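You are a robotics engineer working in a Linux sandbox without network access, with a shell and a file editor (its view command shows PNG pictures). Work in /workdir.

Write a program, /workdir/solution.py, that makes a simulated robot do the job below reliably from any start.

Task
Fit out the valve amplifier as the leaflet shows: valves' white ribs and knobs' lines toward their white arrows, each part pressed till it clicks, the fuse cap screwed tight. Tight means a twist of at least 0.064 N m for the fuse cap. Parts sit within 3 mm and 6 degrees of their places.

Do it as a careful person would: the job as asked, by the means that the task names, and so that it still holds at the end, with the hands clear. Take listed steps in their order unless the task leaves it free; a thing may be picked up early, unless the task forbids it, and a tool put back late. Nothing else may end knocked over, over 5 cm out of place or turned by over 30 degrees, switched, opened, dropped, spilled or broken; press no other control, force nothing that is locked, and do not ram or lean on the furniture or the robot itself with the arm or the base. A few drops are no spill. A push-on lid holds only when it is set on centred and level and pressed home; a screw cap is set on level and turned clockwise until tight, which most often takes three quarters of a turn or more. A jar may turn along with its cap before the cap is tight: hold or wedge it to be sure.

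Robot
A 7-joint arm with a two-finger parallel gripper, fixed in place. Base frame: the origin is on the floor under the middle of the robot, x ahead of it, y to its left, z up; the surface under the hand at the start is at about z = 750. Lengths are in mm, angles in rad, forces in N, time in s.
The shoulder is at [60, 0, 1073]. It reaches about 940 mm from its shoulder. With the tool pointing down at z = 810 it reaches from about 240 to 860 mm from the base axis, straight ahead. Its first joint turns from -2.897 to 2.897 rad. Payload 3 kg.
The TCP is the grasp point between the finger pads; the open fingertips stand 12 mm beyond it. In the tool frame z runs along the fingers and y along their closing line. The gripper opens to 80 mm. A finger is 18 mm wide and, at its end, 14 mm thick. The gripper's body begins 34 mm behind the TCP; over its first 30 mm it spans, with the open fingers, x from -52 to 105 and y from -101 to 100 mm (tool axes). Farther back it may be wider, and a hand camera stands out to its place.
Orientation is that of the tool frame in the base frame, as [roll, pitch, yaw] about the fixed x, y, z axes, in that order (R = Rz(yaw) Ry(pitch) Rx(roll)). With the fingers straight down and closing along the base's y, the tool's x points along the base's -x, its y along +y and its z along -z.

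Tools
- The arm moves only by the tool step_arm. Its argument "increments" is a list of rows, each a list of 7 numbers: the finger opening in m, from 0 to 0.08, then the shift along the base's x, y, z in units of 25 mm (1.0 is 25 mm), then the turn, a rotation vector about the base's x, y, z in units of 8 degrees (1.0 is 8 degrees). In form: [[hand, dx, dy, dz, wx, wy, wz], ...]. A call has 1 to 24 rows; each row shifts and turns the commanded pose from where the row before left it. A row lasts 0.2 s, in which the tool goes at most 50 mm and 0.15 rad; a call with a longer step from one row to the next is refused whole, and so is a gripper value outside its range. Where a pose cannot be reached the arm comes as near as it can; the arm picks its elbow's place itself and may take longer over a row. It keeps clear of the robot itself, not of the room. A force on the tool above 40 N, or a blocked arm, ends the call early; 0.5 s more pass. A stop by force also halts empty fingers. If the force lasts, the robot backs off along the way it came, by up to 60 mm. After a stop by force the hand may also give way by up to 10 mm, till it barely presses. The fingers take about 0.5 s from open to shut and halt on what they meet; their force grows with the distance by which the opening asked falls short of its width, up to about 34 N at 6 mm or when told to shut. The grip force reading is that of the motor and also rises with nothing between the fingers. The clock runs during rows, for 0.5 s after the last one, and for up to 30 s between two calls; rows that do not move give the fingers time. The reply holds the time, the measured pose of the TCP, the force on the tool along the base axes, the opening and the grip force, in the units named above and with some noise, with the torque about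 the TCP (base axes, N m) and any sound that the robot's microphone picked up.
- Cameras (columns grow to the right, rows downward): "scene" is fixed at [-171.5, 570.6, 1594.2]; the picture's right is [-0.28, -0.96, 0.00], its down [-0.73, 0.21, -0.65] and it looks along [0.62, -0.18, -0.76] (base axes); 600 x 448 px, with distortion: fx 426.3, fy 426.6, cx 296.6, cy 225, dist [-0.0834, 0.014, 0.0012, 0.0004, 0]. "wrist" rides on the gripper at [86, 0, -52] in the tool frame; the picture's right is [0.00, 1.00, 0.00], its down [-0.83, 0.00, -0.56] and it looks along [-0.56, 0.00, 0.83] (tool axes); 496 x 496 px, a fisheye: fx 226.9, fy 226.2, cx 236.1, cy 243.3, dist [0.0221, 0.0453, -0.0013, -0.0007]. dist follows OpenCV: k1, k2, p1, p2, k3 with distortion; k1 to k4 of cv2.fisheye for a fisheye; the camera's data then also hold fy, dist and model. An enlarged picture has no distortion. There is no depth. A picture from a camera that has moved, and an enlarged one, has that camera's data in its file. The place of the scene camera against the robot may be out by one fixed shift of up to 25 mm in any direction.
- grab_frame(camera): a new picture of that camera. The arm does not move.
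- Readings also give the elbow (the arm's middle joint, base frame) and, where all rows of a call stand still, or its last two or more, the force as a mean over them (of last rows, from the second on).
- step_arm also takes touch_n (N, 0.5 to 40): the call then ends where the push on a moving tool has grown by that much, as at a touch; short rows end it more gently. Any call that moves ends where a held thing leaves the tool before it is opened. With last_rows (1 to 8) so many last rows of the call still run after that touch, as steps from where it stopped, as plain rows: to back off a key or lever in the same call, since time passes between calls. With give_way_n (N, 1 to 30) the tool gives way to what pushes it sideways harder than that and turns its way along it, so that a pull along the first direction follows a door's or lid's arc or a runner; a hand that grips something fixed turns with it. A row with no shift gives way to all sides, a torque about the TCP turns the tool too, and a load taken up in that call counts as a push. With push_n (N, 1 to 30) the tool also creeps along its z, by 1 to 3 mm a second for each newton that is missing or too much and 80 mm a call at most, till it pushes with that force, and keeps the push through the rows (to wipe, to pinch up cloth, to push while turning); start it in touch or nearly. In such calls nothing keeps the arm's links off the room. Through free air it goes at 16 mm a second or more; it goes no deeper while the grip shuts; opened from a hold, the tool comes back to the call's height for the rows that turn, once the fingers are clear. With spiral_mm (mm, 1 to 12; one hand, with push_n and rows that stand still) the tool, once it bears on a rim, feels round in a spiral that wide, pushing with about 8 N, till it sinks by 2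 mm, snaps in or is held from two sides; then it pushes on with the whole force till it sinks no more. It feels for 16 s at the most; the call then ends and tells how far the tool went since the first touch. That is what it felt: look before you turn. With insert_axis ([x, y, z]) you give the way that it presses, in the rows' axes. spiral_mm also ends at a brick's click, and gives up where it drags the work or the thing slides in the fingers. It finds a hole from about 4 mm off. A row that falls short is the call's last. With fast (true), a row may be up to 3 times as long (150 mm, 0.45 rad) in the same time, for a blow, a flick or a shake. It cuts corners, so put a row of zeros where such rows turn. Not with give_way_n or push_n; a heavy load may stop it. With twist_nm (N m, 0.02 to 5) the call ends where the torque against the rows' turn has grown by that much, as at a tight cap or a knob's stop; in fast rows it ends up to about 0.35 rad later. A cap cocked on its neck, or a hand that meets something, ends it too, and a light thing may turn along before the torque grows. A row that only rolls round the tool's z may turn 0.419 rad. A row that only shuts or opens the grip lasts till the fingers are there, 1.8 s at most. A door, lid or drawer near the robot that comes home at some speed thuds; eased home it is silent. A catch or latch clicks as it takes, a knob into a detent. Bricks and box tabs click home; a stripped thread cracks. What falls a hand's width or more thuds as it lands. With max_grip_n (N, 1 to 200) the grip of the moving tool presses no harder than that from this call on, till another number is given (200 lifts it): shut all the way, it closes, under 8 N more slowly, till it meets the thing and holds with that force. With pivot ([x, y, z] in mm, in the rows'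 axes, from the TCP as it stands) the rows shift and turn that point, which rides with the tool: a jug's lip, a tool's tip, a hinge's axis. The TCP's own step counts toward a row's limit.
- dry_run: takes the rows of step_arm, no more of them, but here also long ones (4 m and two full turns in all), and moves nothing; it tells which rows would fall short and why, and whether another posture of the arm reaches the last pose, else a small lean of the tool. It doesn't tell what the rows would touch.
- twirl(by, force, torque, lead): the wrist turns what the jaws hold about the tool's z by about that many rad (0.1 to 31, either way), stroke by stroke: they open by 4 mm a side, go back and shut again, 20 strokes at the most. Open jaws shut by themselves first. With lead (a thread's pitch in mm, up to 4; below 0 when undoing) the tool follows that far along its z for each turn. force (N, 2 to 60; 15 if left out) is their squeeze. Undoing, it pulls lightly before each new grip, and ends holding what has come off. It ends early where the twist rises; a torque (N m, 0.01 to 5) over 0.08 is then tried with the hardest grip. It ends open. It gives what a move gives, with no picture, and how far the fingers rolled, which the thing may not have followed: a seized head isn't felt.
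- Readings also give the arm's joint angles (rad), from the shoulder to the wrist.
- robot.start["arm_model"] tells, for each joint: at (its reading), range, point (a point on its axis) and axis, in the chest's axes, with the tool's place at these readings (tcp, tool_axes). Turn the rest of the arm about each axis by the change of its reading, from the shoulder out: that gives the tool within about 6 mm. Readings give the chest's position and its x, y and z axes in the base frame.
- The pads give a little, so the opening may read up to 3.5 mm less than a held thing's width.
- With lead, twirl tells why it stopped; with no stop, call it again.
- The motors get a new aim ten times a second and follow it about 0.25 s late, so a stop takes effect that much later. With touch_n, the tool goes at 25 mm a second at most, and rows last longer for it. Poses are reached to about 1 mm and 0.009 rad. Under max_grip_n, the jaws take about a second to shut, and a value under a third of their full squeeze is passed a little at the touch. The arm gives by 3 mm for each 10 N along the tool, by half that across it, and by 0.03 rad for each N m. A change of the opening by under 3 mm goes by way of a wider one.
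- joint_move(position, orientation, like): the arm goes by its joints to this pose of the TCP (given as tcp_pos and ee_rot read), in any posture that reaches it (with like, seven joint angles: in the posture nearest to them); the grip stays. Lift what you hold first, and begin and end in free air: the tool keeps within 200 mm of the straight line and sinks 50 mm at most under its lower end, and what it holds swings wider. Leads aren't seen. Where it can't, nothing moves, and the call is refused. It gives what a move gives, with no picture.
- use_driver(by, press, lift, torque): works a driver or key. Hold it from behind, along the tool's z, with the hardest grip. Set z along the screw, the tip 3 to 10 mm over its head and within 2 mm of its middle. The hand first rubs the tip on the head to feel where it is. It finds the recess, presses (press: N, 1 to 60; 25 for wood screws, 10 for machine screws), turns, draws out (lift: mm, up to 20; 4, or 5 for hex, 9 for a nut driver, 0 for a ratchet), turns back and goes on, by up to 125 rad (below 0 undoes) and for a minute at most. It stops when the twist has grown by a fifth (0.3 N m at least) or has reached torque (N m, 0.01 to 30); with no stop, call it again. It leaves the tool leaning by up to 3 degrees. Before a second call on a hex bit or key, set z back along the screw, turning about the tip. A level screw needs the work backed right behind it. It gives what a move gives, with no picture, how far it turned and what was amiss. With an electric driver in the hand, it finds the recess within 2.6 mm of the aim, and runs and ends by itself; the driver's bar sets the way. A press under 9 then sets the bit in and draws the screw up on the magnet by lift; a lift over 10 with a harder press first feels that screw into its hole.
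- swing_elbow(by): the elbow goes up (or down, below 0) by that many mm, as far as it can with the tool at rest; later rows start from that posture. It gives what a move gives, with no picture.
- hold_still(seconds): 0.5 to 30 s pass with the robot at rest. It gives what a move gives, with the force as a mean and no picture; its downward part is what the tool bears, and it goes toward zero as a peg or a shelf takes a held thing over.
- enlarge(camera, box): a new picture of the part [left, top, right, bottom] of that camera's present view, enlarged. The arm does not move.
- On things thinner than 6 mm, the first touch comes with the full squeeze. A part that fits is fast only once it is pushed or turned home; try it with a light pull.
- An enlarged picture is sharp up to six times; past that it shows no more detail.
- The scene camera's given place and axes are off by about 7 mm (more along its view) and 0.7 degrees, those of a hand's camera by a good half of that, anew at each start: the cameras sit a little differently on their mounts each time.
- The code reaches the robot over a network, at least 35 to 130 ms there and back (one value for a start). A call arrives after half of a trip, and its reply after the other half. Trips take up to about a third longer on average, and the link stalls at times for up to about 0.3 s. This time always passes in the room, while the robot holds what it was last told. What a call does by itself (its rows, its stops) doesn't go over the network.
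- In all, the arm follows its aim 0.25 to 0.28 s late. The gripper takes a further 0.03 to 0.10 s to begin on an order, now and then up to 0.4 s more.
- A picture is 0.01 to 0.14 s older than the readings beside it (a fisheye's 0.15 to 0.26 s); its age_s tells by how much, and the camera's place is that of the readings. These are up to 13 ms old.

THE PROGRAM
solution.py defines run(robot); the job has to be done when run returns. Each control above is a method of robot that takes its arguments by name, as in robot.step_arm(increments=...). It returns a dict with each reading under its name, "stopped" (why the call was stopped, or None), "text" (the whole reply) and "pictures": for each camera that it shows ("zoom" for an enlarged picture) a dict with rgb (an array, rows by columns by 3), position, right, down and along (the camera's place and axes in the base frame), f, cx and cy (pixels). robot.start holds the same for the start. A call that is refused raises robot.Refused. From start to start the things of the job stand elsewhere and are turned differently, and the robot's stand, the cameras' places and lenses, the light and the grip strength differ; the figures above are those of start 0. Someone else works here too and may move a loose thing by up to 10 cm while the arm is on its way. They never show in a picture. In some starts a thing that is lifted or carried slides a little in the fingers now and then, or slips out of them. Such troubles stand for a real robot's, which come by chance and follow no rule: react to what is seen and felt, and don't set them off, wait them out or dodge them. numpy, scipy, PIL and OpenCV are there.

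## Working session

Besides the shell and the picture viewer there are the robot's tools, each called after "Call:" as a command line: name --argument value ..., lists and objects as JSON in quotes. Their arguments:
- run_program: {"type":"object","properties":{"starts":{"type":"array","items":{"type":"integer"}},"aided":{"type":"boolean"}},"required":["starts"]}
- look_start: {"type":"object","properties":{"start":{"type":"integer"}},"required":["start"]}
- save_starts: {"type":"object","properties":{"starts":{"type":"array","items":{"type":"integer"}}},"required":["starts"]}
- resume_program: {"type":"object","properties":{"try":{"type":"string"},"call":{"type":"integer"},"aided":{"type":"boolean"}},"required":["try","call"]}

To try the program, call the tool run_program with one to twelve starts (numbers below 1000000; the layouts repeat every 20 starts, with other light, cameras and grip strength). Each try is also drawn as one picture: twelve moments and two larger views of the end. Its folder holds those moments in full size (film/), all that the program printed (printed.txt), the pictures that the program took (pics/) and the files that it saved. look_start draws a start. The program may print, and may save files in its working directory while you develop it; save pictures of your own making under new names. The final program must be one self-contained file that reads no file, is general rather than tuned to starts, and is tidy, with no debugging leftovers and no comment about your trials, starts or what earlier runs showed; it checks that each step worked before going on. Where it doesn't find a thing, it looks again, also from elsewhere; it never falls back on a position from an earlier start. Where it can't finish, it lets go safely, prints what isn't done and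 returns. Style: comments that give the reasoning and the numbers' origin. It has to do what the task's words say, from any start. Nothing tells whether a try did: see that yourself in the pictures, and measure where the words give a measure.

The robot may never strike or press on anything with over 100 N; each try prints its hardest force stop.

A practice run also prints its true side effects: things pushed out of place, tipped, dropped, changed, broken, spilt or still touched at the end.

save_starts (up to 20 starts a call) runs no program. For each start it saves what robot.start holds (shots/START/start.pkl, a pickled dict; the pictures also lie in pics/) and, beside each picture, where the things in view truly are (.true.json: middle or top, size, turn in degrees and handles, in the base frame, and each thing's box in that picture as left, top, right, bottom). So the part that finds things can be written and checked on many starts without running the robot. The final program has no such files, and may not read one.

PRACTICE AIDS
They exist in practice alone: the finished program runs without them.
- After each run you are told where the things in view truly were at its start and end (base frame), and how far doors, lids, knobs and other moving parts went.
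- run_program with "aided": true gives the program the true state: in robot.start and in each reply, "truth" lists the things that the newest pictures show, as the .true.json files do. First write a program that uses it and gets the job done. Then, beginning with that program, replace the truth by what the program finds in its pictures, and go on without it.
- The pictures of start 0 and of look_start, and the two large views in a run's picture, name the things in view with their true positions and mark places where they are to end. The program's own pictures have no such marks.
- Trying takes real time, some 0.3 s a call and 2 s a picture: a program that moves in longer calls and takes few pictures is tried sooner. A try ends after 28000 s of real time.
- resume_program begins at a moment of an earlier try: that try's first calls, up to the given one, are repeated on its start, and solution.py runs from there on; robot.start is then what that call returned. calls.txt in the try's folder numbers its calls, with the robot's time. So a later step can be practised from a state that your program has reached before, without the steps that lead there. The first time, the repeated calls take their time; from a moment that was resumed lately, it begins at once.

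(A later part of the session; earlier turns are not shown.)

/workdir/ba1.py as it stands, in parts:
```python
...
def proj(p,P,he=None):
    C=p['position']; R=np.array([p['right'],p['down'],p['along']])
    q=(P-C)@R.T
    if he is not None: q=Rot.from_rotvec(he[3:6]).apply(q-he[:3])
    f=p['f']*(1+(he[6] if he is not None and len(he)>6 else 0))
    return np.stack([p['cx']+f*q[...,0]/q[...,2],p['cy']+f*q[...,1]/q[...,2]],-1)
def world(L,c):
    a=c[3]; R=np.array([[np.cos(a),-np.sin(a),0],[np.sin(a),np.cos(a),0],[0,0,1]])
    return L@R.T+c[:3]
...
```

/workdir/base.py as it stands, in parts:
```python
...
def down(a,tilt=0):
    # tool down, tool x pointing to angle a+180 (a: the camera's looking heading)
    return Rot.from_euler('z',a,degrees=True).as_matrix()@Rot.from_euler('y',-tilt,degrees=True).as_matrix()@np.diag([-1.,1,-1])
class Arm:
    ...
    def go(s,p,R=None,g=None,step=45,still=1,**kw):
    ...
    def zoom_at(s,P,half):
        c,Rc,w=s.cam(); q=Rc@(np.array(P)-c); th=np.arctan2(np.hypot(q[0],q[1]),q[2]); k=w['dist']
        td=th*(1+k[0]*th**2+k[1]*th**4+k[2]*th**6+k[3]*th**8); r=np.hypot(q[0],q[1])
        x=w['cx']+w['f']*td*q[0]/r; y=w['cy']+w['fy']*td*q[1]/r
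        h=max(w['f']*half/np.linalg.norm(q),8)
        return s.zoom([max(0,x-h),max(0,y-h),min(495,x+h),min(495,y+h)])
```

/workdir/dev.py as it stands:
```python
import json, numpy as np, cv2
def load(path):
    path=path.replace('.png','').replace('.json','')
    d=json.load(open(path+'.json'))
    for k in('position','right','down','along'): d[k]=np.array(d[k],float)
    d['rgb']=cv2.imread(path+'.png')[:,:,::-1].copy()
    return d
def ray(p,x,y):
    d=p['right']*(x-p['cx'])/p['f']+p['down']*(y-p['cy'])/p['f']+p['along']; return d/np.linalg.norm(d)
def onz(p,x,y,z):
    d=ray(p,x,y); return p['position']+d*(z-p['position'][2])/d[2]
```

View /tmp/a.png

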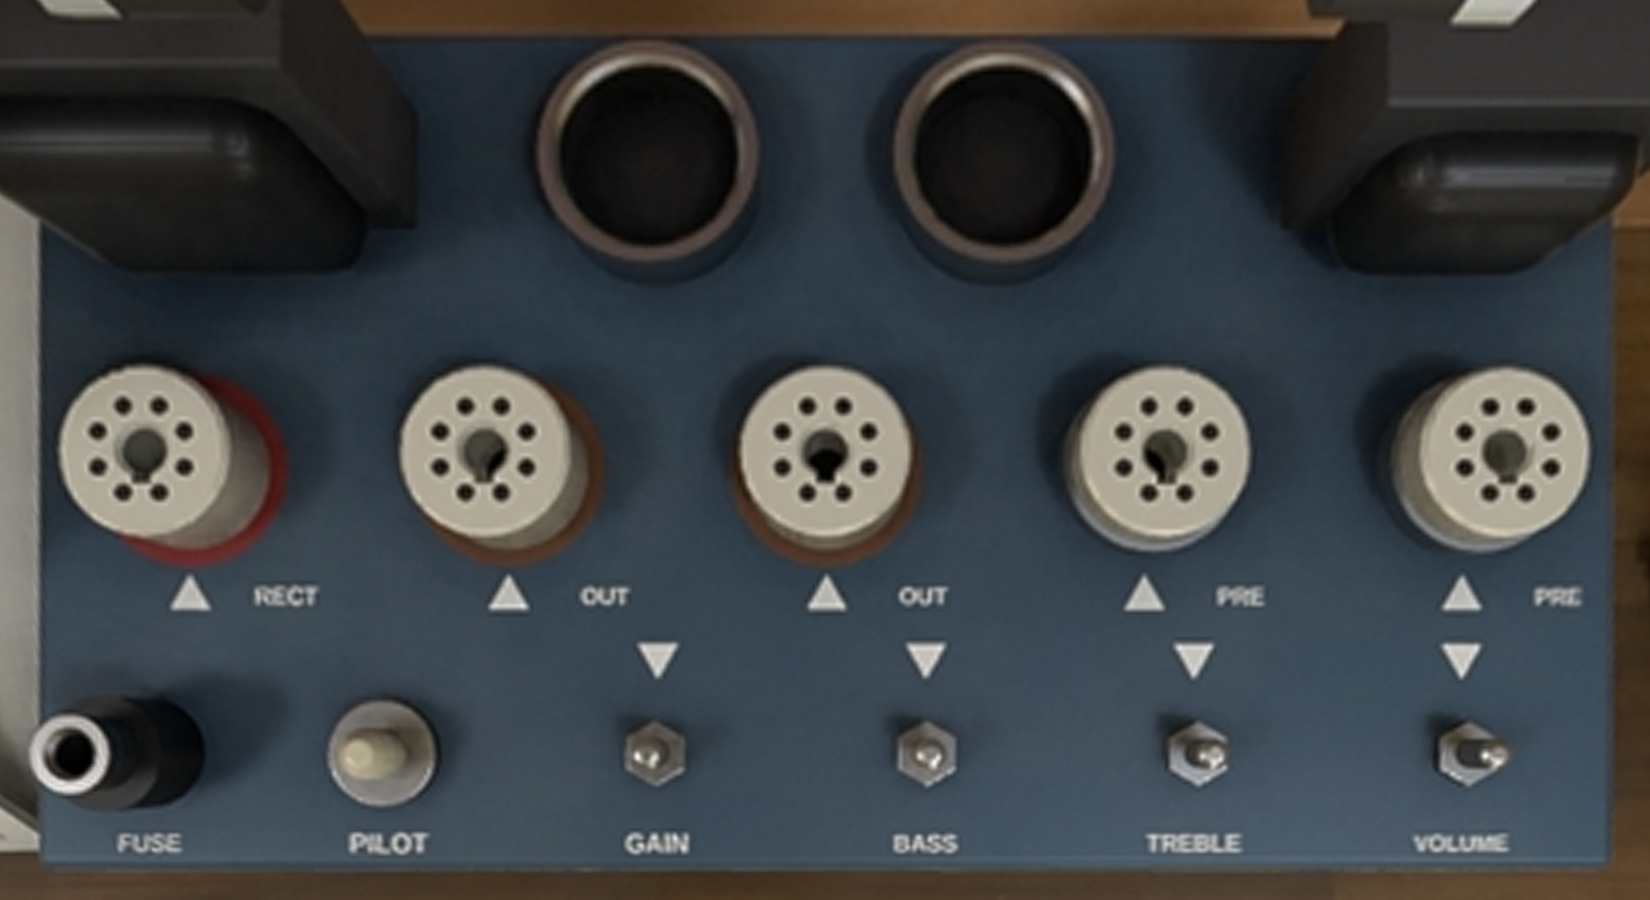

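```bash
cd /workdir; cat > meas2.py <<'E'
from ba1 import *
from scipy.optimize import minimize
def setup(path,c0):
    pics,he,c=run(path,c0)
    c=np.r_[world(np.array([[-4,-3+4,0]]),c)[0],c[3]]; c[2]-=9.5
    return pics,he,c
def circ(pics,he,c,x0,sign,views,arc=(0,360)):
    G=[cv2.GaussianBlur(pics[i]['rgb'].astype(np.float32).mean(2),(0,0),.7) for i in views]
    a=np.radians(np.linspace(*arc,72,endpoint=False)); D=np.stack([np.cos(a),np.sin(a),0*a],1)
    def f(x):
        s=0
        for i,g in zip(views,G):
            A=proj(pics[i],world(x[:3]+D*(x[3]-.3),c),he); B=proj(pics[i],world(x[:3]+D*(x[3]+.3),c),he)
            d=ndi.map_coordinates(g,A.T[::-1],order=1,mode='nearest')-ndi.map_coordinates(g,B.T[::-1],order=1,mode='nearest')
            s+=np.mean(sign*d if sign else abs(d))
        return -s
    best=min((minimize(f,np.array(x0,float)+[0,0,dz,dr],method='Powell',bounds=[(x0[0]-3,x0[0]+3),(x0[1]-3,x0[1]+3),(x0[2]-8,x0[2]+8),(x0[3]-1,x0[3]+1)]) for dz in(-4,0,4) for dr in(0,)),key=lambda r:r.fun)
    return best.x,round(best.fun,1)
if __name__=='__main__':
  for path,c0 in (('runs/005_start1/log.pkl',[612,398,750,np.radians(-46)]),('runs/005_start4/log.pkl',[571,372,750,np.radians(-45)])):
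    pics,he,c=setup(path,c0)
    V=[0,1,2,4,5,6,8]
    print('fuse top',circ(pics,he,c,[-136,-60,80,7],1,V))
    print('pilot',circ(pics,he,c,[-88,-60,56,11],1,V))
    print('bulb',circ(pics,he,c,[-88,-60,66,4.5],1,V))
    for x in(-34,34): print('cup',circ(pics,he,c,[x,56,68,21],1,V),circ(pics,he,c,[x,56,66,17.3],-1,V))
    for x in(-34,20,74,128):
        best=[]
        ims=None
        zs=np.arange(50,60,.25)
        # arrow centroid
        im=np.mean([rect(pics[i],c,x-8,x+8,-50,-35,53.5,.1,he).astype(float).mean(2) for i in (1,2,4)],0); w=np.clip(im-140,0,None); Y,X=np.mgrid[:im.shape[0],:im.shape[1]]
        print('arrow',x-8+.1*(w*X).sum()/w.sum(),-50+.1*(w*Y).sum()/w.sum())
E
python3 meas2.py | grep -v array\(.*array.*array.*array
cat base.py > solution.py; sed -i 's/^        print(.go.*$//; s/; print(r\[.text.\].*$//' solution.py; cat >> solution.py <<'E'
def run(robot):
    A=Arm(robot)
    T=robot.start['truth']
    ch=[t for t in T if t['name'].startswith('amp')][0]
    a=np.radians(ch['yaw']); u=np.array([np.cos(a),np.sin(a),0]); v=np.array([-np.sin(a),np.cos(a),0]); c=np.array(ch['centre']); c[2]=0
    P=lambda x,y,z: c+u*x+v*y+np.array([0,0,z])
    h=ch['yaw']+90
    A.go([A.p[0],A.p[1],1060])
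    log=[]
    def view(Q,hh,tilt,dist):
        R=down(hh,tilt); cam=Q-R@np.array([-.56,0,.83])*dist; p=cam-R@np.array([86,0,-52])
        return A.go(p,R,still=4)
    for dh,tilt,dist,x in [(0,0,260,0),(0,-20,230,0),(-45,0,250,0),(-90,0,250,20),(-90,-20,230,20),(-130,-10,250,20),(45,0,270,30),(20,15,270,30),(0,-10,190,-60),(0,-10,190,70)]:
        r=view(P(x,0,810),h+dh,tilt,dist)
        z=A.zoom_at(P(x,-10,805),150 if dist>200 else 90)
        log.append((dict(r),z)); log.append(None)
    pickle.dump(log,open('log.pkl','wb'))
    log=[]
    rect=[t for t in T if t['name'].startswith('rect')][0]; ty=rect['yaw']-25; b=np.radians(ty)
    tu=np.array([np.cos(b),np.sin(b),0]); tv=np.array([-np.sin(b),np.cos(b),0]); tc=np.array(rect['centre'])-64*tv
    for dh,tilt,dist in [(-90,0,260),(-60,15,280),(-130,10,280),(-90,-15,240)]:
        r=view(tc,ty+180+dh,tilt,dist)
        for i in(-1,0,1):
            for j in(-1,0,1):
                log.append((dh,tilt,i,j,A.zoom_at(tc+64*(i*tu+j*tv),55)))
    pickle.dump((tc,ty,log),open('tray.pkl','wb'))
    log=[]
    K=[np.array(t['centre']) for t in T if 'knob' in t['name']]; kc=np.mean(K,0)
    fu=[t for t in T if t['name']=='fuse'][0]; je=[t for t in T if 'jewel' in t['name']][0]
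    parts=K+[np.array(fu['centre']),np.array(je['centre']),(np.array(fu['centre'])+np.array(je['centre']))/2]
    kc=np.mean(parts,0)
    A.go(P(0,-150,1000),down(h))
    for dh,tilt,dist in [(0,0,200),(0,-15,220),(30,10,220),(-30,10,220),(0,35,220)]:
        r=view(kc,h+dh,tilt,dist)
        for i,q in enumerate(parts): log.append((dh,tilt,i,A.zoom_at(q,24)))
    pickle.dump((parts,fu['yaw'],log),open('knobs.pkl','wb'))
E
```

```text
360 rms [0.228 0.154] he [-4.432 -1.718  0.941] [0.198 0.252 0.442] df -0.0 c [614.383 394.105 759.447] -46.10791818834065 S [-131.753  -67.888   -4.      59.945  123.809] rad 8.724090288410967 z [0.102 0.02  0.022 0.037]
fuse top (array([-135.69 ,  -60.913,   77.306,    6.998]), np.float32(-221.1))
pilot (array([-87.87 , -61.006,  57.076,  10.542]), np.float32(-156.7))
bulb (array([-88.78 , -61.67 ,  66.779,   3.599]), np.float32(-120.9))
cup (array([-33.953,  53.975,  65.334,  21.   ]), np.float32(-103.7)) (array([-33.936,  53.841,  64.109,  17.28 ]), np.float32(-163.2))
cup (array([34.003, 53.92 , 65.097, 20.956]), np.float32(-95.7)) (array([33.836, 53.78 , 64.08 , 17.356]), np.float32(-164.3))
arrow -33.8146846592036 -41.29207021676931
arrow 20.14429288276134 -41.317683936033696
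arrow 74.05778599299083 -41.33883044369331
arrow 127.93358897755282 -41.29688794679939
360 rms [0.203 0.149] he [ 3.697 -2.039 -0.638] [-0.233 -0.027  0.056] df -0.0 c [573.156 368.736 759.678] -44.63888087274977 S [-131.992  -67.996   -4.      60.086  124.113] rad 8.741895850412488 z [-0.064 -0.035  0.009  0.067]
fuse top (array([-136.059,  -61.006,   76.966,    7.152]), np.float32(-228.8))
pilot (array([-88.046, -61.134,  56.774,  10.641]), np.float32(-129.4))
bulb (array([-88.481, -62.015,  67.087,   3.621]), np.float32(-116.9))
cup (array([-34.064,  53.997,  64.944,  21.12 ]), np.float32(-86.4)) (array([-34.075,  53.684,  64.41 ,  17.152]), np.float32(-137.5))
cup (array([34.055, 53.788, 64.85 , 21.044]), np.float32(-83.7)) (array([33.767, 53.694, 64.381, 17.173]), np.float32(-138.8))
arrow -33.92757531253964 -41.39649825936209
arrow 20.116739573352717 -41.377003281902184
arrow 74.1955423055859 -41.36280219350342
arrow 128.25973600263725 -41.32945029260059
```

Call:
run_program --starts '[1]' --aided true

```text
start 1: the program ran to its end; ended at 69 s after 103 calls; force stops 0; side effects: none; picture: runs/006_start1/film.png
truly, at the start (base frame, mm): amplifier chassis middle [612.0, 398.0, 805.0], turned -46.0 degrees; fuse middle [336.0, 419.0, 772.0], turned -45.0 degrees; rectifier valve middle [814.0, 168.0, 807.0], turned -1.0 degrees; output valve middle [756.0, 196.0, 801.0], turned -46.0 degrees; output valve middle [871.0, 139.0, 801.0], turned 9.0 degrees; preamp valve middle [785.0, 110.0, 790.0], turned -56.0 degrees; preamp valve middle [757.0, 53.0, 790.0], turned -11.0 degrees; valve shield middle [728.0, 139.0, 809.0], turned -26.0 degrees; capacitor middle [700.0, 82.0, 798.0], turned -26.0 degrees; valve shield middle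 [843.0, 82.0, 809.0], turned -26.0 degrees; capacitor middle [814.0, 25.0, 798.0], turned -26.0 degrees; pointer knob middle [282.0, 544.0, 766.0], turned -15.0 degrees; pointer knob middle [313.0, 513.0, 766.0], turned -70.0 degrees; pointer knob middle [344.0, 482.0, 766.0], turned -35.0 degrees; pointer knob middle [376.0, 451.0, 766.0], turned -90.0 degrees; lamp jewel middle [254.0, 500.0, 766.0], turned -45.0 degrees
truly, at the end (base frame, mm): amplifier chassis middle [612.0, 398.0, 805.0], turned -46.0 degrees; fuse middle [336.0, 419.0, 772.0], turned -45.0 degrees; rectifier valve middle [814.0, 168.0, 807.0], turned -1.0 degrees; output valve middle [756.0, 196.0, 801.0], turned -46.0 degrees; output valve middle [871.0, 139.0, 801.0], turned 9.0 degrees; valve shield middle [728.0, 139.0, 809.0], turned -26.0 degrees; valve shield middle [843.0, 82.0, 809.0], turned -26.0 degrees; pointer knob middle [282.0, 544.0, 766.0], turned -15.0 degrees; pointer knob middle [313.0, 513.0, 766.0], turned -70.0 degrees; pointer knob middle [344.0, 482.0, 766.0], turned -35.0 degrees; pointer knob middle [376.0, 451.0, 766.0], turned -90.0 degrees; lamp jewel middle [254.0, 500.0, 766.0], turned -45.0 degrees; fuse cap middle [295.0, 460.0, 767.0], turned -45.0 degrees; knob board middle [310.0, 479.0, 759.0], turned -45.0 degrees; leaflet middle [338.0, 690.0, 883.0], turned -44.0 degrees
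```

```bash
cd /workdir; cat > meas3.py <<'E'
from meas2 import *
pics,he,c=setup('runs/006_start1/log.pkl',[612,398,750,np.radians(-46)])
pickle.dump((he,c),open('/tmp/he6.pkl','wb'))
parts,fy,log=pickle.load(open('runs/006_start1/knobs.pkl','rb'))
ims=[cv2.resize(l[-1]['rgb'][:,:,::-1],(280,280),interpolation=cv2.INTER_AREA) for l in log]
cv2.imwrite('/tmp/a.png',np.clip(1.3*np.vstack([np.hstack(ims[k:k+7]) for k in range(0,35,7)]),0,255))
tc,ty,log=pickle.load(open('runs/006_start1/tray.pkl','rb'))
ims=[cv2.resize(l[-1]['rgb'][:,:,::-1],(220,220),interpolation=cv2.INTER_AREA) for l in log]
cv2.imwrite('/tmp/b.png',np.clip(1.3*np.vstack([np.hstack(ims[k:k+9]) for k in range(0,36,9)]),0,255))
E
python3 meas3.py | head -1
```

```text
360 rms [0.187 0.108] he [-4.275 -1.706  0.789] [0.211 0.292 0.41 ] df -0.0 c [614.408 394.095 759.571] -46.14055768170231 S [-131.751  -67.897   -4.      59.935  123.823] rad 8.726120978114425 z [ 0.139  0.048 -0.011 -0.013][ WARN:0@5.994] global loadsave.cpp:1063 imwrite_ Unsupported depth image for selected encoder is fallbacked to CV_8U.
```

View /tmp/a.png

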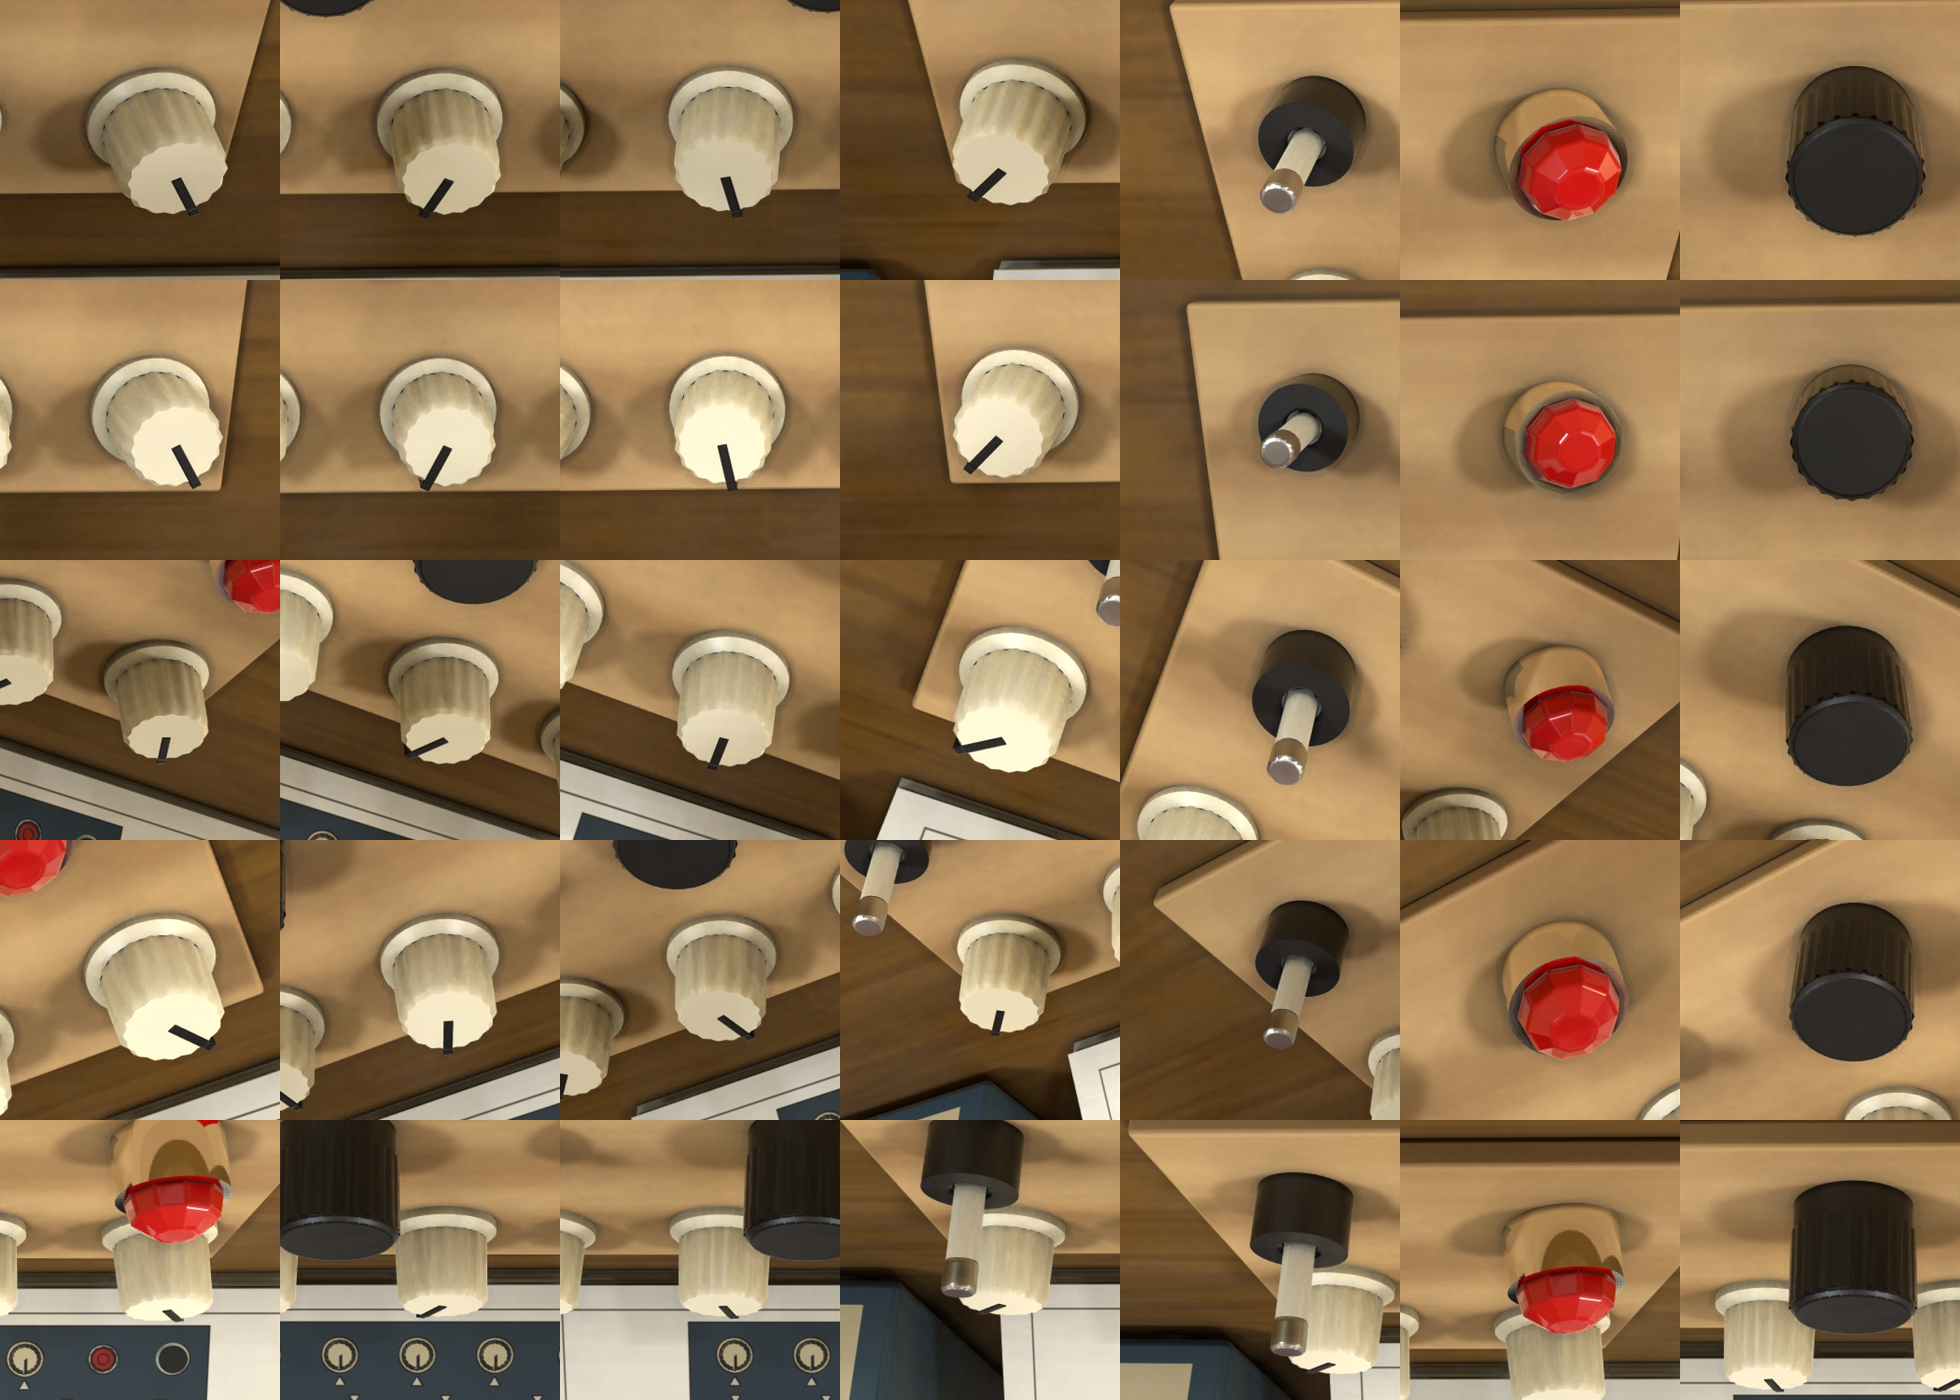

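View /tmp/b.png

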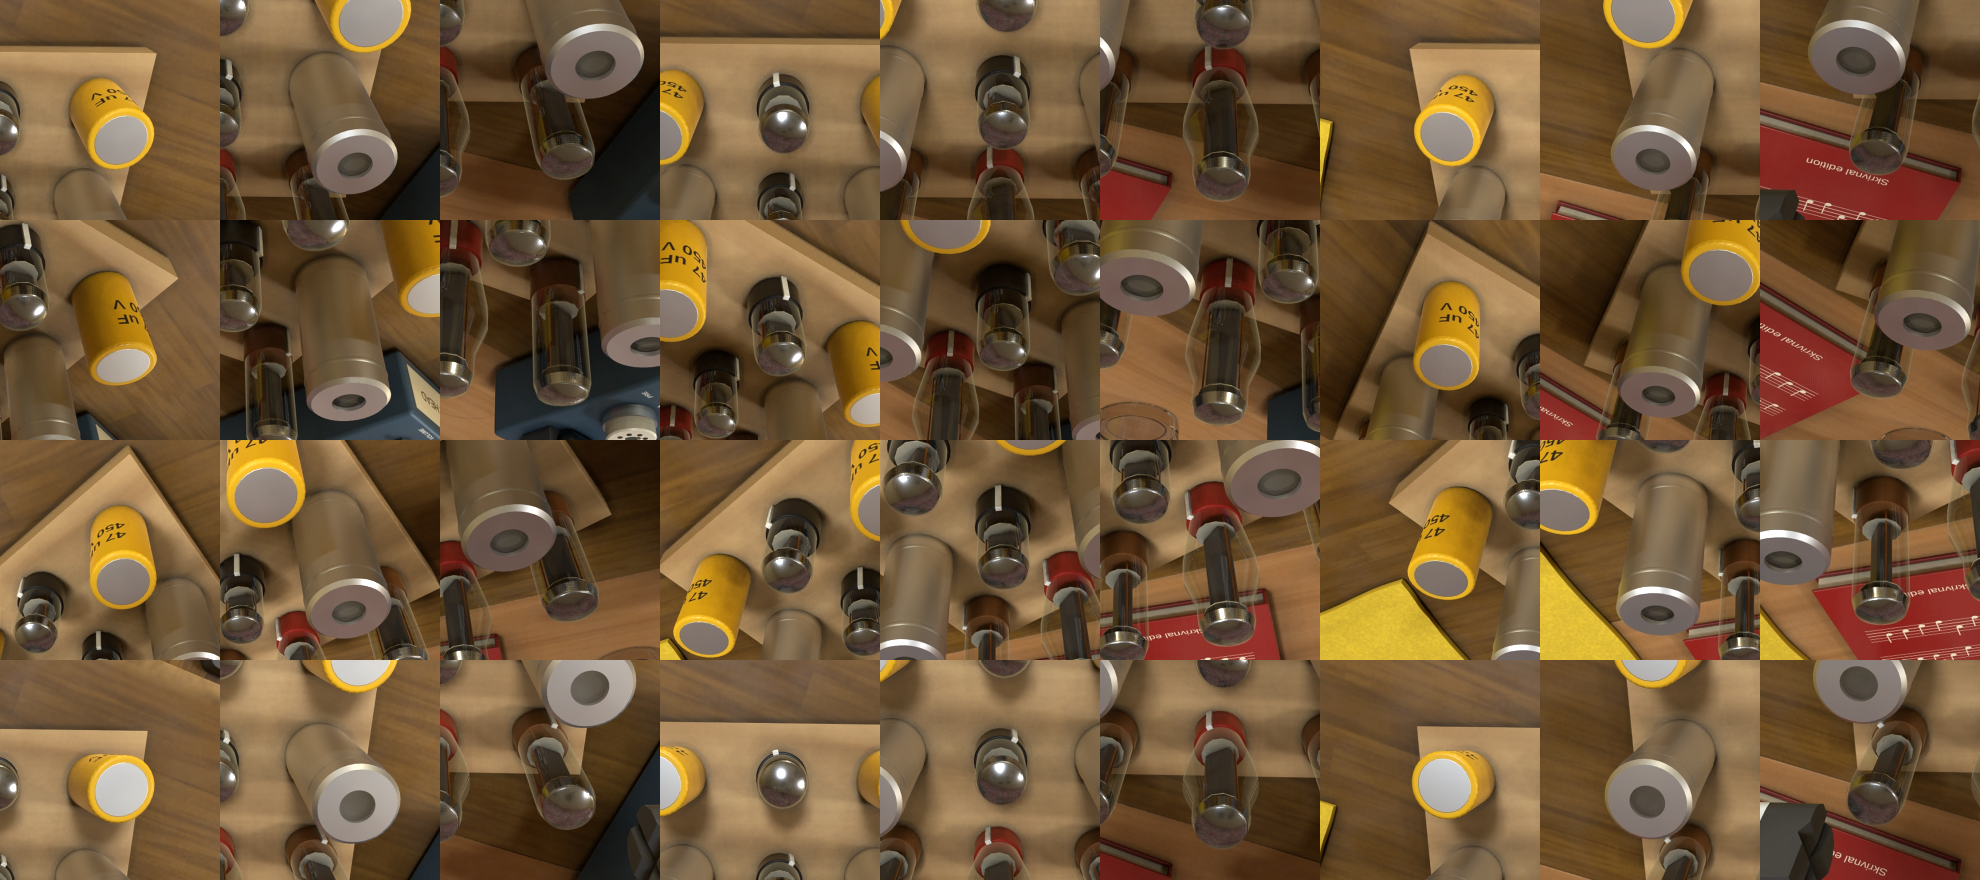

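```bash
cd /workdir; cat > meas4.py <<'E'
from ba1 import *
from scipy.optimize import minimize
he,cc=pickle.load(open('/tmp/he6.pkl','rb'))
def circ(pics,x0,sign,arc=(0,360),ch=None,fix=None,dz=3,dr=.8):
    G=[cv2.GaussianBlur(p['rgb'].astype(np.float32),(0,0),1) for p in pics]
    def f(x):
        if fix is not None: x=np.r_[fix,x[2:]]
        s=0
        for p,g in zip(pics,G):
            d=p['position'][:2]-x[:2]; a=np.arctan2(d[1],d[0])+np.radians(np.linspace(*arc,72,endpoint=False)); D=np.stack([np.cos(a),np.sin(a),0*a],1)
            A=proj(p,x[:3]+D*(x[3]-.2),he); B=proj(p,x[:3]+D*(x[3]+.2),he)
            d=np.stack([ndi.map_coordinates(g[...,k],A.T[::-1],order=1,mode='nearest')-ndi.map_coordinates(g[...,k],B.T[::-1],order=1,mode='nearest') for k in range(3)],1)
            s+=np.mean(np.sqrt(np.linalg.norm(d,axis=1)))
        return -s/len(pics)
    rs=np.random.RandomState(0); lo=np.array([1,1,dz,dr])
    X=np.array(x0)+rs.uniform(-1,1,(600,4))*lo; v=[f(x) for x in X]
    best=min((minimize(f,X[i],method='Nelder-Mead',options=dict(initial_simplex=X[i]+np.vstack([np.zeros(4),np.eye(4)*.3]))) for i in np.argsort(v)[:4]),key=lambda r:r.fun)
    return np.round(best.x,2),round(float(best.fun),1)
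if __name__=='__main__':
    parts,fy,log=pickle.load(open('runs/006_start1/knobs.pkl','rb'))
    V=lambda i:[l[-1] for l in log if l[2]==i][:4]
    for i in range(4):
        print('knob top',circ(V(i),[*parts[i][:2],775,9],0),'skirt',circ(V(i),[*parts[i][:2],758,12],0,(-90,90),dz=2))
    print('fuse top',circ(V(4),[*parts[4][:2],788,2.8],0,(90,270),dz=1),'stand',circ(V(4),[*parts[4][:2],768,9],0,(90,270)))
    print('jewel',circ(V(5),[*parts[5][:2],770,8.2],0,(-90,90)),circ(V(5),[*parts[5][:2],756,9.5],0,(-90,90),dz=1))
    print('cap',circ(V(6),[*parts[6][:2],778,11.5],0,(90,270)),circ(V(6),[*parts[6][:2],756,12],0,(-90,90),dz=1))
    tc,ty,log=pickle.load(open('runs/006_start1/tray.pkl','rb')); b=np.radians(ty)
    tu=np.array([np.cos(b),np.sin(b),0]); tv=np.array([-np.sin(b),np.cos(b),0])
    V=lambda i,j:[l[-1] for l in log if l[2:4]==(i,j)]
    Q=lambda i,j:(tc+64*(i*tu+j*tv))[:2]
    for i in(-1,1):
        print('cap',circ(V(i,-1),[*Q(i,-1),827,13.5],0),circ(V(i,-1),[*Q(i,-1),825,17],0,(90,270)))
        print('shield hole',circ(V(i,0),[*Q(i,0),848,7],0),circ(V(i,0),[*Q(i,0),848,17],0),circ(V(i,0),[*Q(i,0),770,19],0,(-80,80),dz=2))
    for i,j in((0,-1),(0,0),(0,1)):
        print('valve base',circ(V(i,j),[*Q(i,j),770,15],0,(-80,80),dz=2),circ(V(i,j),[*Q(i,j),786,15],0,(-100,100),dz=4))
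E
python3 meas4.py
```

```text
knob top (array([282.34, 543.88, 774.97,   9.  ]), -6.6) skirt (array([282.36, 543.73, 757.57,  12.95]), -8.7)
knob top (array([313.57, 512.77, 775.05,   8.99]), -6.2) skirt (array([313.6 , 512.73, 757.59,  12.98]), -8.8)
knob top (array([344.67, 481.65, 775.14,   9.04]), -5.6) skirt (array([344.79, 481.83, 757.6 ,  13.03]), -9.0)
knob top (array([375.8 , 450.68, 775.2 ,   8.99]), -6.0) skirt (array([375.94, 450.83, 757.63,  13.03]), -8.8)
fuse top (array([336.69, 419.5 , 787.37,   2.73]), -6.0) stand (array([336.53, 419.62, 767.62,   8.89]), -6.9)
jewel (array([254.87, 500.45, 765.52,   8.27]), -6.2) (array([254.89, 500.58, 756.46,  10.28]), -5.2)
cap (array([295.52, 460.41, 776.28,  11.52]), -7.6) (array([295.42, 460.37, 755.64,  11.51]), -6.8)
cap (array([700.27,  81.92, 826.65,  13.42]), -6.6) (array([700.14,  81.9 , 825.82,  16.73]), -6.5)
shield hole (array([728.74, 139.09, 847.64,   7.94]), -5.7) (array([728.77, 139.07, 847.73,  17.74]), -5.7) (array([728.64, 139.12, 772.23,  19.54]), -3.0)
cap (array([814.73,  25.  , 826.73,  13.46]), -6.6) (array([814.7 ,  24.9 , 826.11,  16.68]), -6.8)
shield hole (array([843.1 ,  82.17, 847.73,   7.93]), -5.0) (array([843.12,  82.19, 847.79,  17.73]), -5.0) (array([843.26,  82.58, 771.89,  19.66]), -2.8)
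valve base (array([757.6 ,  54.05, 770.8 ,  15.35]), -5.2) (array([757.51,  53.52, 787.18,  14.95]), -5.2)
valve base (array([785.96, 111.17, 770.41,  15.14]), -3.8) (array([786.55, 110.65, 789.32,  14.27]), -4.4)
valve base (array([814.4 , 167.97, 770.15,  14.68]), -3.2) (array([814.53, 168.14, 787.98,  13.67]), -4.2)
```

```bash
cd /workdir; cat base.py > solution.py; sed -i 's/^        print(.go.*$//; s/; print(r\[.text.\].*$//' solution.py; cat >> solution.py <<'E'
def run(robot):
    A=Arm(robot)
    sc=robot.start['pictures']['scene']
    Q=np.array([330,430,1050.])
    d=Q-sc['position']; hd=np.degrees(np.arctan2(d[1],d[0])); el=np.degrees(np.arctan2(-d[2],np.hypot(d[0],d[1])))
    log=[]
    for dh,tilt,roll in [(0,0,0),(90,0,0),(180,0,0),(90,0,-el),(0,-el,0)]:
        R=down(hd+dh,tilt); R=Rot.from_rotvec(np.radians(roll)*np.array([np.sin(np.radians(hd)),-np.cos(np.radians(hd)),0])).as_matrix()@R
        r=A.go(Q,R,still=4,g=0.04)
        q=np.array([sc[k]@(Q-R[:,2]*50-sc['position']) for k in('right','down','along')]); x=sc['cx']+sc['f']*q[0]/q[2]; y=sc['cy']+sc['f']*q[1]/q[2]; h=sc['f']*130/q[2]
        z=robot.enlarge(camera='scene',box=[max(0,int(x-h)),max(0,int(y-h)),min(599,int(x+h)),min(447,int(y+h))])['pictures']['zoom']
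        log.append((dict(r),z))
    pickle.dump(log,open('log.pkl','wb'))
E
```

```text
(no output)
```

Call:
run_program --starts '[6]'

```text
start 6: the program ran to its end; ended at 18 s after 10 calls; force stops 0; side effects: none; picture: runs/007_start6/film.png
truly, at the start (base frame, mm): amplifier chassis middle [561.0, 345.0, 805.0], turned -43.0 degrees; fuse middle [304.0, 432.0, 772.0], turned -45.0 degrees; rectifier valve middle [791.0, 166.0, 807.0], turned -22.0 degrees; output valve middle [747.0, 213.0, 801.0], turned -67.0 degrees; output valve middle [835.0, 118.0, 801.0], turned -12.0 degrees; preamp valve middle [744.0, 123.0, 790.0], turned -77.0 degrees; preamp valve middle [697.0, 79.0, 790.0], turned -32.0 degrees; valve shield middle [701.0, 170.0, 809.0], turned -47.0 degrees; capacitor middle [654.0, 126.0, 798.0], turned -47.0 degrees; valve shield middle [788.0, 76.0, 809.0], turned -47.0 degrees; capacitor middle [741.0, 32.0, 798.0], turned -47.0 degrees; pointer knob middle [249.0, 556.0, 766.0], turned -15.0 degrees; pointer knob middle [281.0, 525.0, 766.0], turned -70.0 degrees; pointer knob middle [312.0, 494.0, 766.0], turned -35.0 degrees; pointer knob middle [343.0, 463.0, 766.0], turned -90.0 degrees; lamp jewel middle [222.0, 513.0, 766.0], turned -45.0 degrees
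truly, at the end (base frame, mm): amplifier chassis middle [561.0, 345.0, 805.0], turned -43.0 degrees; fuse middle [304.0, 432.0, 772.0], turned -45.0 degrees; rectifier valve middle [791.0, 166.0, 807.0], turned -22.0 degrees; output valve middle [747.0, 213.0, 801.0], turned -67.0 degrees; output valve middle [835.0, 118.0, 801.0], turned -12.0 degrees; preamp valve middle [744.0, 123.0, 790.0], turned -77.0 degrees; preamp valve middle [697.0, 79.0, 790.0], turned -32.0 degrees; valve shield middle [701.0, 170.0, 809.0], turned -47.0 degrees; capacitor middle [654.0, 126.0, 798.0], turned -47.0 degrees; valve shield middle [788.0, 76.0, 809.0], turned -47.0 degrees; capacitor middle [741.0, 32.0, 798.0], turned -47.0 degrees; pointer knob middle [249.0, 556.0, 766.0], turned -15.0 degrees; pointer knob middle [281.0, 525.0, 766.0], turned -70.0 degrees; pointer knob middle [312.0, 494.0, 766.0], turned -35.0 degrees; pointer knob middle [343.0, 463.0, 766.0], turned -90.0 degrees; lamp jewel middle [222.0, 513.0, 766.0], turned -45.0 degrees
```

```bash
cd /workdir; cat > /tmp/h.py <<'E'
import sys; sys.path.insert(0,'/workdir')
from ba1 import *
log=pickle.load(open('runs/007_start6/log.pkl','rb'))
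out=[]
for r,z in log:
    R=Rot.from_euler('xyz',r['ee_rot']).as_matrix(); p=np.array(r['tcp_pos'])
    d=R.T@(p-z['position']); d/=np.linalg.norm(d)
    ax=0 if abs(d[1])>abs(d[0]) else 1
    print(d,ax)
    s=.45; A,Z=np.meshgrid(np.arange(-135,135,s),np.arange(-200,30,s)); L=np.zeros(A.shape+(3,)); L[...,ax]=A; L[...,2]=Z
    uv=proj(z,L.reshape(-1,3)@R.T+p).reshape(*A.shape,2).astype(np.float32)
    im=np.clip(cv2.remap(z['rgb'],uv[...,0],uv[...,1],cv2.INTER_CUBIC)[:,:,::-1]*1.3,0,255).astype(np.uint8).copy()
    for a in range(-120,121,20):
        for zz in range(-200,21,20): cv2.circle(im,(int((a+135)/s),int((zz+200)/s)),3 if a==0 or zz==0 else 1,(0,255,0),-1)
    out.append(im)
out.append(out[0]*0)
cv2.imwrite('/tmp/a.png',np.vstack([np.hstack(out[:3]),np.hstack(out[3:])]))
E
python3 /tmp/h.py
```

```text
[-0.905  0.001  0.425] 1
[-0.003 -0.908  0.42 ] 0
[ 0.907 -0.002  0.421] 1
[-0.001 -1.    -0.001] 0
[-1.    -0.001 -0.003] 1
```

View /tmp/a.png

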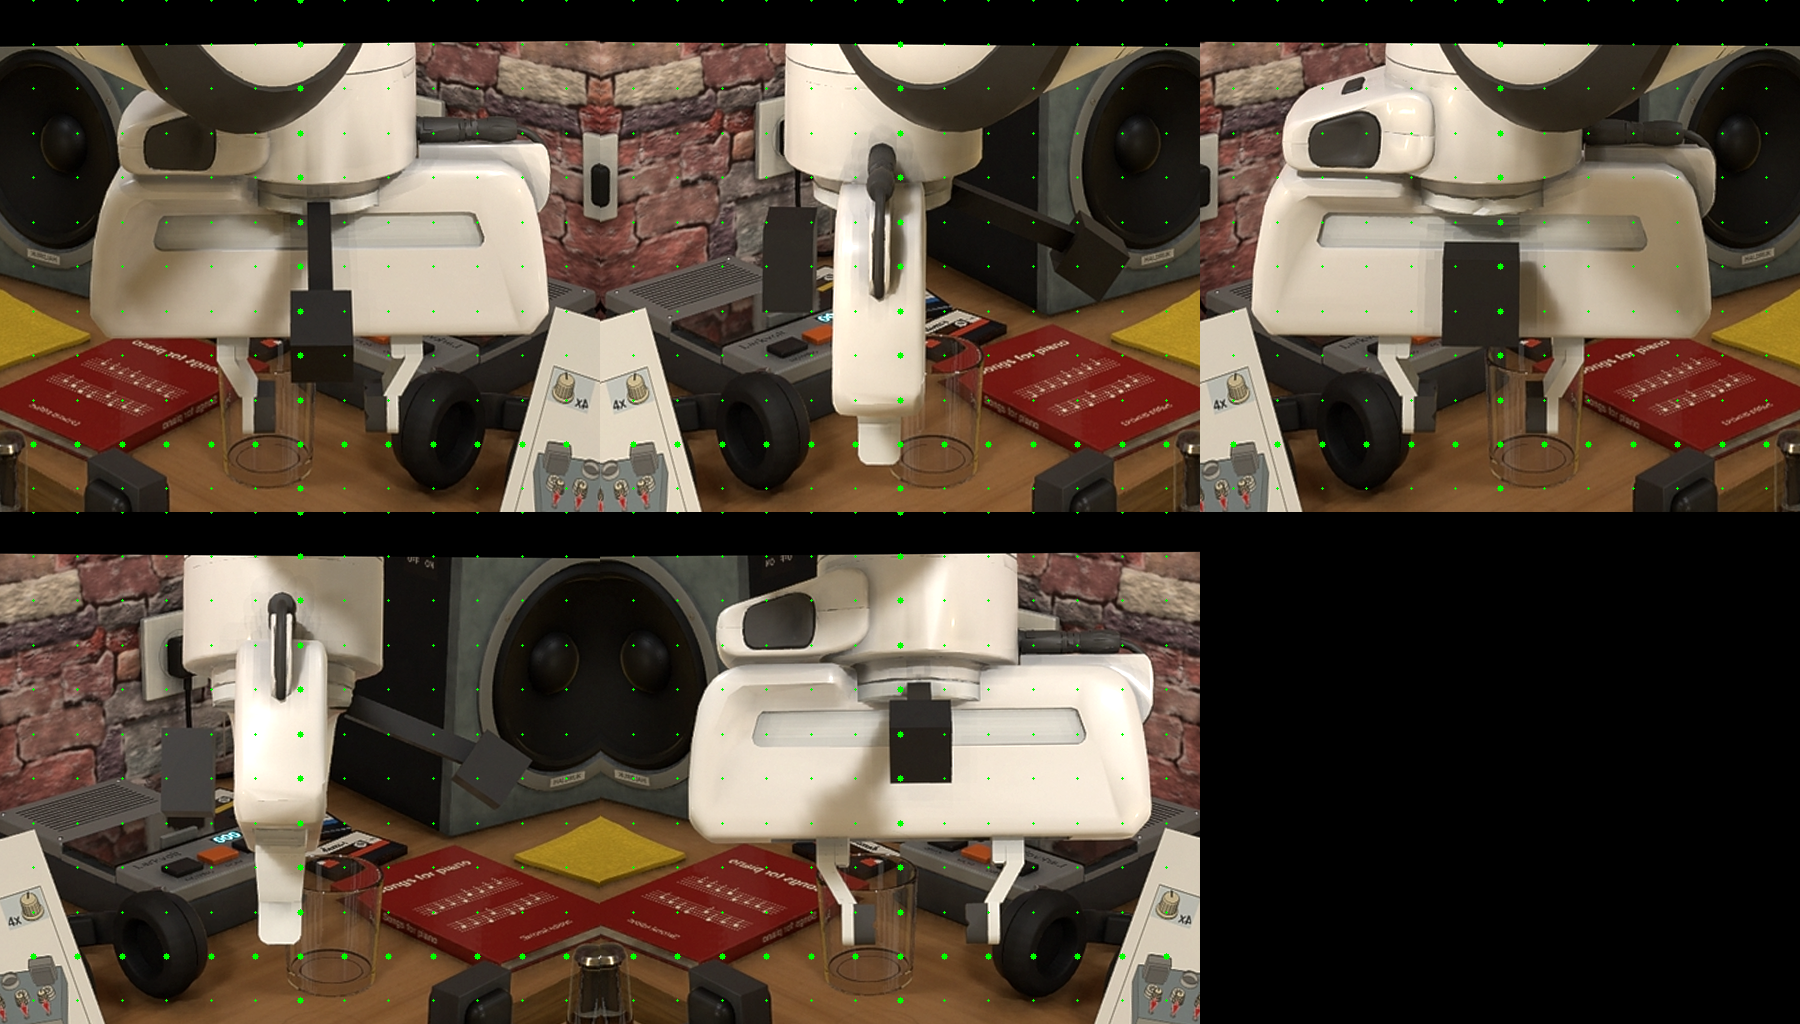

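```bash
cd /workdir; cat > xbase.py <<'E'
import numpy as np, cv2, pickle, time
from scipy.spatial.transform import Rotation as Rot
np.set_printoptions(precision=2,suppress=True,linewidth=200)
def rpy(r): return Rot.from_euler('xyz',r).as_matrix()
def down(a,tilt=0):
    return Rot.from_euler('z',a,degrees=True).as_matrix()@Rot.from_euler('y',-tilt,degrees=True).as_matrix()@np.diag([-1.,1,-1])
LOG=open('x.txt','w')
def log(*a): print(*a,file=LOG,flush=True)
class Arm:
    def __init__(s,robot,g=None):
        s.r=robot; s.last=robot.start; s.g=g if g is not None else 0.08
    @property
    def p(s): return np.array(s.last['tcp_pos'])
    @property
    def R(s): return rpy(s.last['ee_rot'])
    def note(s,tag):
        r=s.last; extra=[l for l in r['text'].split('\n') if l.split(':')[0] not in('t','tcp_pos','ee_rot','contact_force','mean force','wrist_torque','opening','gripper_force','joint angles','elbow','chest position','chest axes',"joints allow a turn about the tool's z of")]
        log(f"{r['t']:.1f}",tag,r['tcp_pos'],r['ee_rot'],'F',r.get('mean force',r['contact_force']),'T',r['wrist_torque'],'o',r['opening'],r['gripper_force'],extra or '')
    def rows(s,rows,tag='',**kw):
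        for k in range(0,len(rows),24):
            s.last=s.r.step_arm(increments=[[float(x) for x in r] for r in rows[k:k+24]],**kw)
            if s.last['stopped']: break
        s.note(tag); return s.last
    def by(s,d,w=(0,0,0),g=None,step=45,still=1,tag='by',**kw):
        if g is not None: s.g=g
        d=np.array(d,float); w=np.array(w,float)
        n=max(1,int(np.ceil(max(np.linalg.norm(d)/step,np.linalg.norm(w)/0.14))))
        return s.rows([[s.g,*(d/n/25),*(np.degrees(w)/n/8)]]*n+[[s.g,0,0,0,0,0,0]]*still,tag,**kw)
    def go(s,p,R=None,**kw):
        w=Rot.from_matrix(R@s.R.T).as_rotvec() if R is not None else (0,0,0)
        return s.by(np.array(p)-s.p,w,tag=f'go{np.array(p)}',**kw)
    def exact(s,p,R,**kw):
        s.go(p,R,**kw)
        for _ in range(4):
            if np.linalg.norm((s.p-p)[:2])<.2 and Rot.from_matrix(R@s.R.T).magnitude()<.003: break
            s.go(p,R)
    def grip(s,g,**kw):
        s.g=g; return s.rows([[g,0,0,0,0,0,0]]*3,'grip',**kw)
    def zoom_tool(s,L,half):
        q=np.array([[0,1,0],[-.8267,0,-.5626],[-.5626,0,.8267]])@(np.array(L)-[86,0,-52]); th=np.arctan2(np.hypot(q[0],q[1]),q[2]); r=np.hypot(q[0],q[1])
        x=240+227*th*q[0]/r; y=245+227*th*q[1]/r; h=227*half/np.linalg.norm(q)
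        return s.r.enlarge(camera='wrist',box=[int(max(0,x-h)),int(max(0,y-h)),int(min(495,x+h)),int(min(495,y+h))])['pictures']['zoom']
CY=-46.12; a=np.radians(CY); U=np.array([np.cos(a),np.sin(a),0]); V=np.array([-np.sin(a),np.cos(a),0]); Z=np.array([0,0,1.]); H=CY+90
def P(x,y,z): return np.array([612.36,397.68,0])+U*x+V*y+Z*z
E
cat xbase.py > solution.py; cat >> solution.py <<'E'
def run(robot):
    A=Arm(robot)
    F=np.array([336.6,419.55,0])
    A.go(F+Z*950,down(H+20),g=0.025)
    A.exact(F+Z*815,down(H+20))
    A.by([0,0,-23],step=10); A.exact(F+Z*792,down(H+20))
    A.grip(0,max_grip_n=15); A.zoom_tool([0,0,15],30)
    A.by([0,0,25],step=8); A.zoom_tool([0,0,15],30)
    A.by([0,0,60]); A.go(P(-136,-61,880),down(H+35))
    A.exact(P(-136,-61,868),down(H+35)); A.zoom_tool([0,0,25],30)
    for k in range(8):
        r=A.by([0,0,-4],step=2,touch_n=3,still=2)
        if r['stopped']: break
    A.zoom_tool([0,0,15],30)
E
```

```text
(no output)
```

Call:
run_program --starts '[1]' --aided true

```text
start 1: the program ran to its end; ended at 40 s after 33 calls; force stops 0; side effects: amp chassis is still touched; amp fuse is still touched; picture: runs/008_start1/film.png
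truly, at the start (base frame, mm): amplifier chassis middle [612.0, 398.0, 805.0], turned -46.0 degrees; fuse middle [336.0, 419.0, 772.0], turned -45.0 degrees; rectifier valve middle [814.0, 168.0, 807.0], turned -1.0 degrees; output valve middle [756.0, 196.0, 801.0], turned -46.0 degrees; output valve middle [871.0, 139.0, 801.0], turned 9.0 degrees; preamp valve middle [785.0, 110.0, 790.0], turned -56.0 degrees; preamp valve middle [757.0, 53.0, 790.0], turned -11.0 degrees; valve shield middle [728.0, 139.0, 809.0], turned -26.0 degrees; capacitor middle [700.0, 82.0, 798.0], turned -26.0 degrees; valve shield middle [843.0, 82.0, 809.0], turned -26.0 degrees; capacitor middle [814.0, 25.0, 798.0], turned -26.0 degrees; pointer knob middle [282.0, 544.0, 766.0], turned -15.0 degrees; pointer knob middle [313.0, 513.0, 766.0], turned -70.0 degrees; pointer knob middle [344.0, 482.0, 766.0], turned -35.0 degrees; pointer knob middle [376.0, 451.0, 766.0], turned -90.0 degrees; lamp jewel middle [254.0, 500.0, 766.0], turned -45.0 degrees
truly, at the end (base frame, mm): amplifier chassis middle [612.0, 398.0, 805.0], turned -46.0 degrees; fuse middle [474.0, 453.0, 821.0], turned -29.0 degrees; rectifier valve middle [814.0, 168.0, 807.0], turned -1.0 degrees; output valve middle [756.0, 196.0, 801.0], turned -46.0 degrees; output valve middle [871.0, 139.0, 801.0], turned 9.0 degrees; preamp valve middle [785.0, 110.0, 790.0], turned -56.0 degrees; preamp valve middle [757.0, 53.0, 790.0], turned -11.0 degrees; valve shield middle [728.0, 139.0, 809.0], turned -26.0 degrees; capacitor middle [700.0, 82.0, 798.0], turned -26.0 degrees; valve shield middle [843.0, 82.0, 809.0], turned -26.0 degrees; capacitor middle [814.0, 25.0, 798.0], turned -26.0 degrees; pointer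 knob middle [282.0, 544.0, 766.0], turned -15.0 degrees; pointer knob middle [313.0, 513.0, 766.0], turned -70.0 degrees; pointer knob middle [344.0, 482.0, 766.0], turned -35.0 degrees; pointer knob middle [376.0, 451.0, 766.0], turned -90.0 degrees; lamp jewel middle [254.0, 500.0, 766.0], turned -45.0 degrees
```

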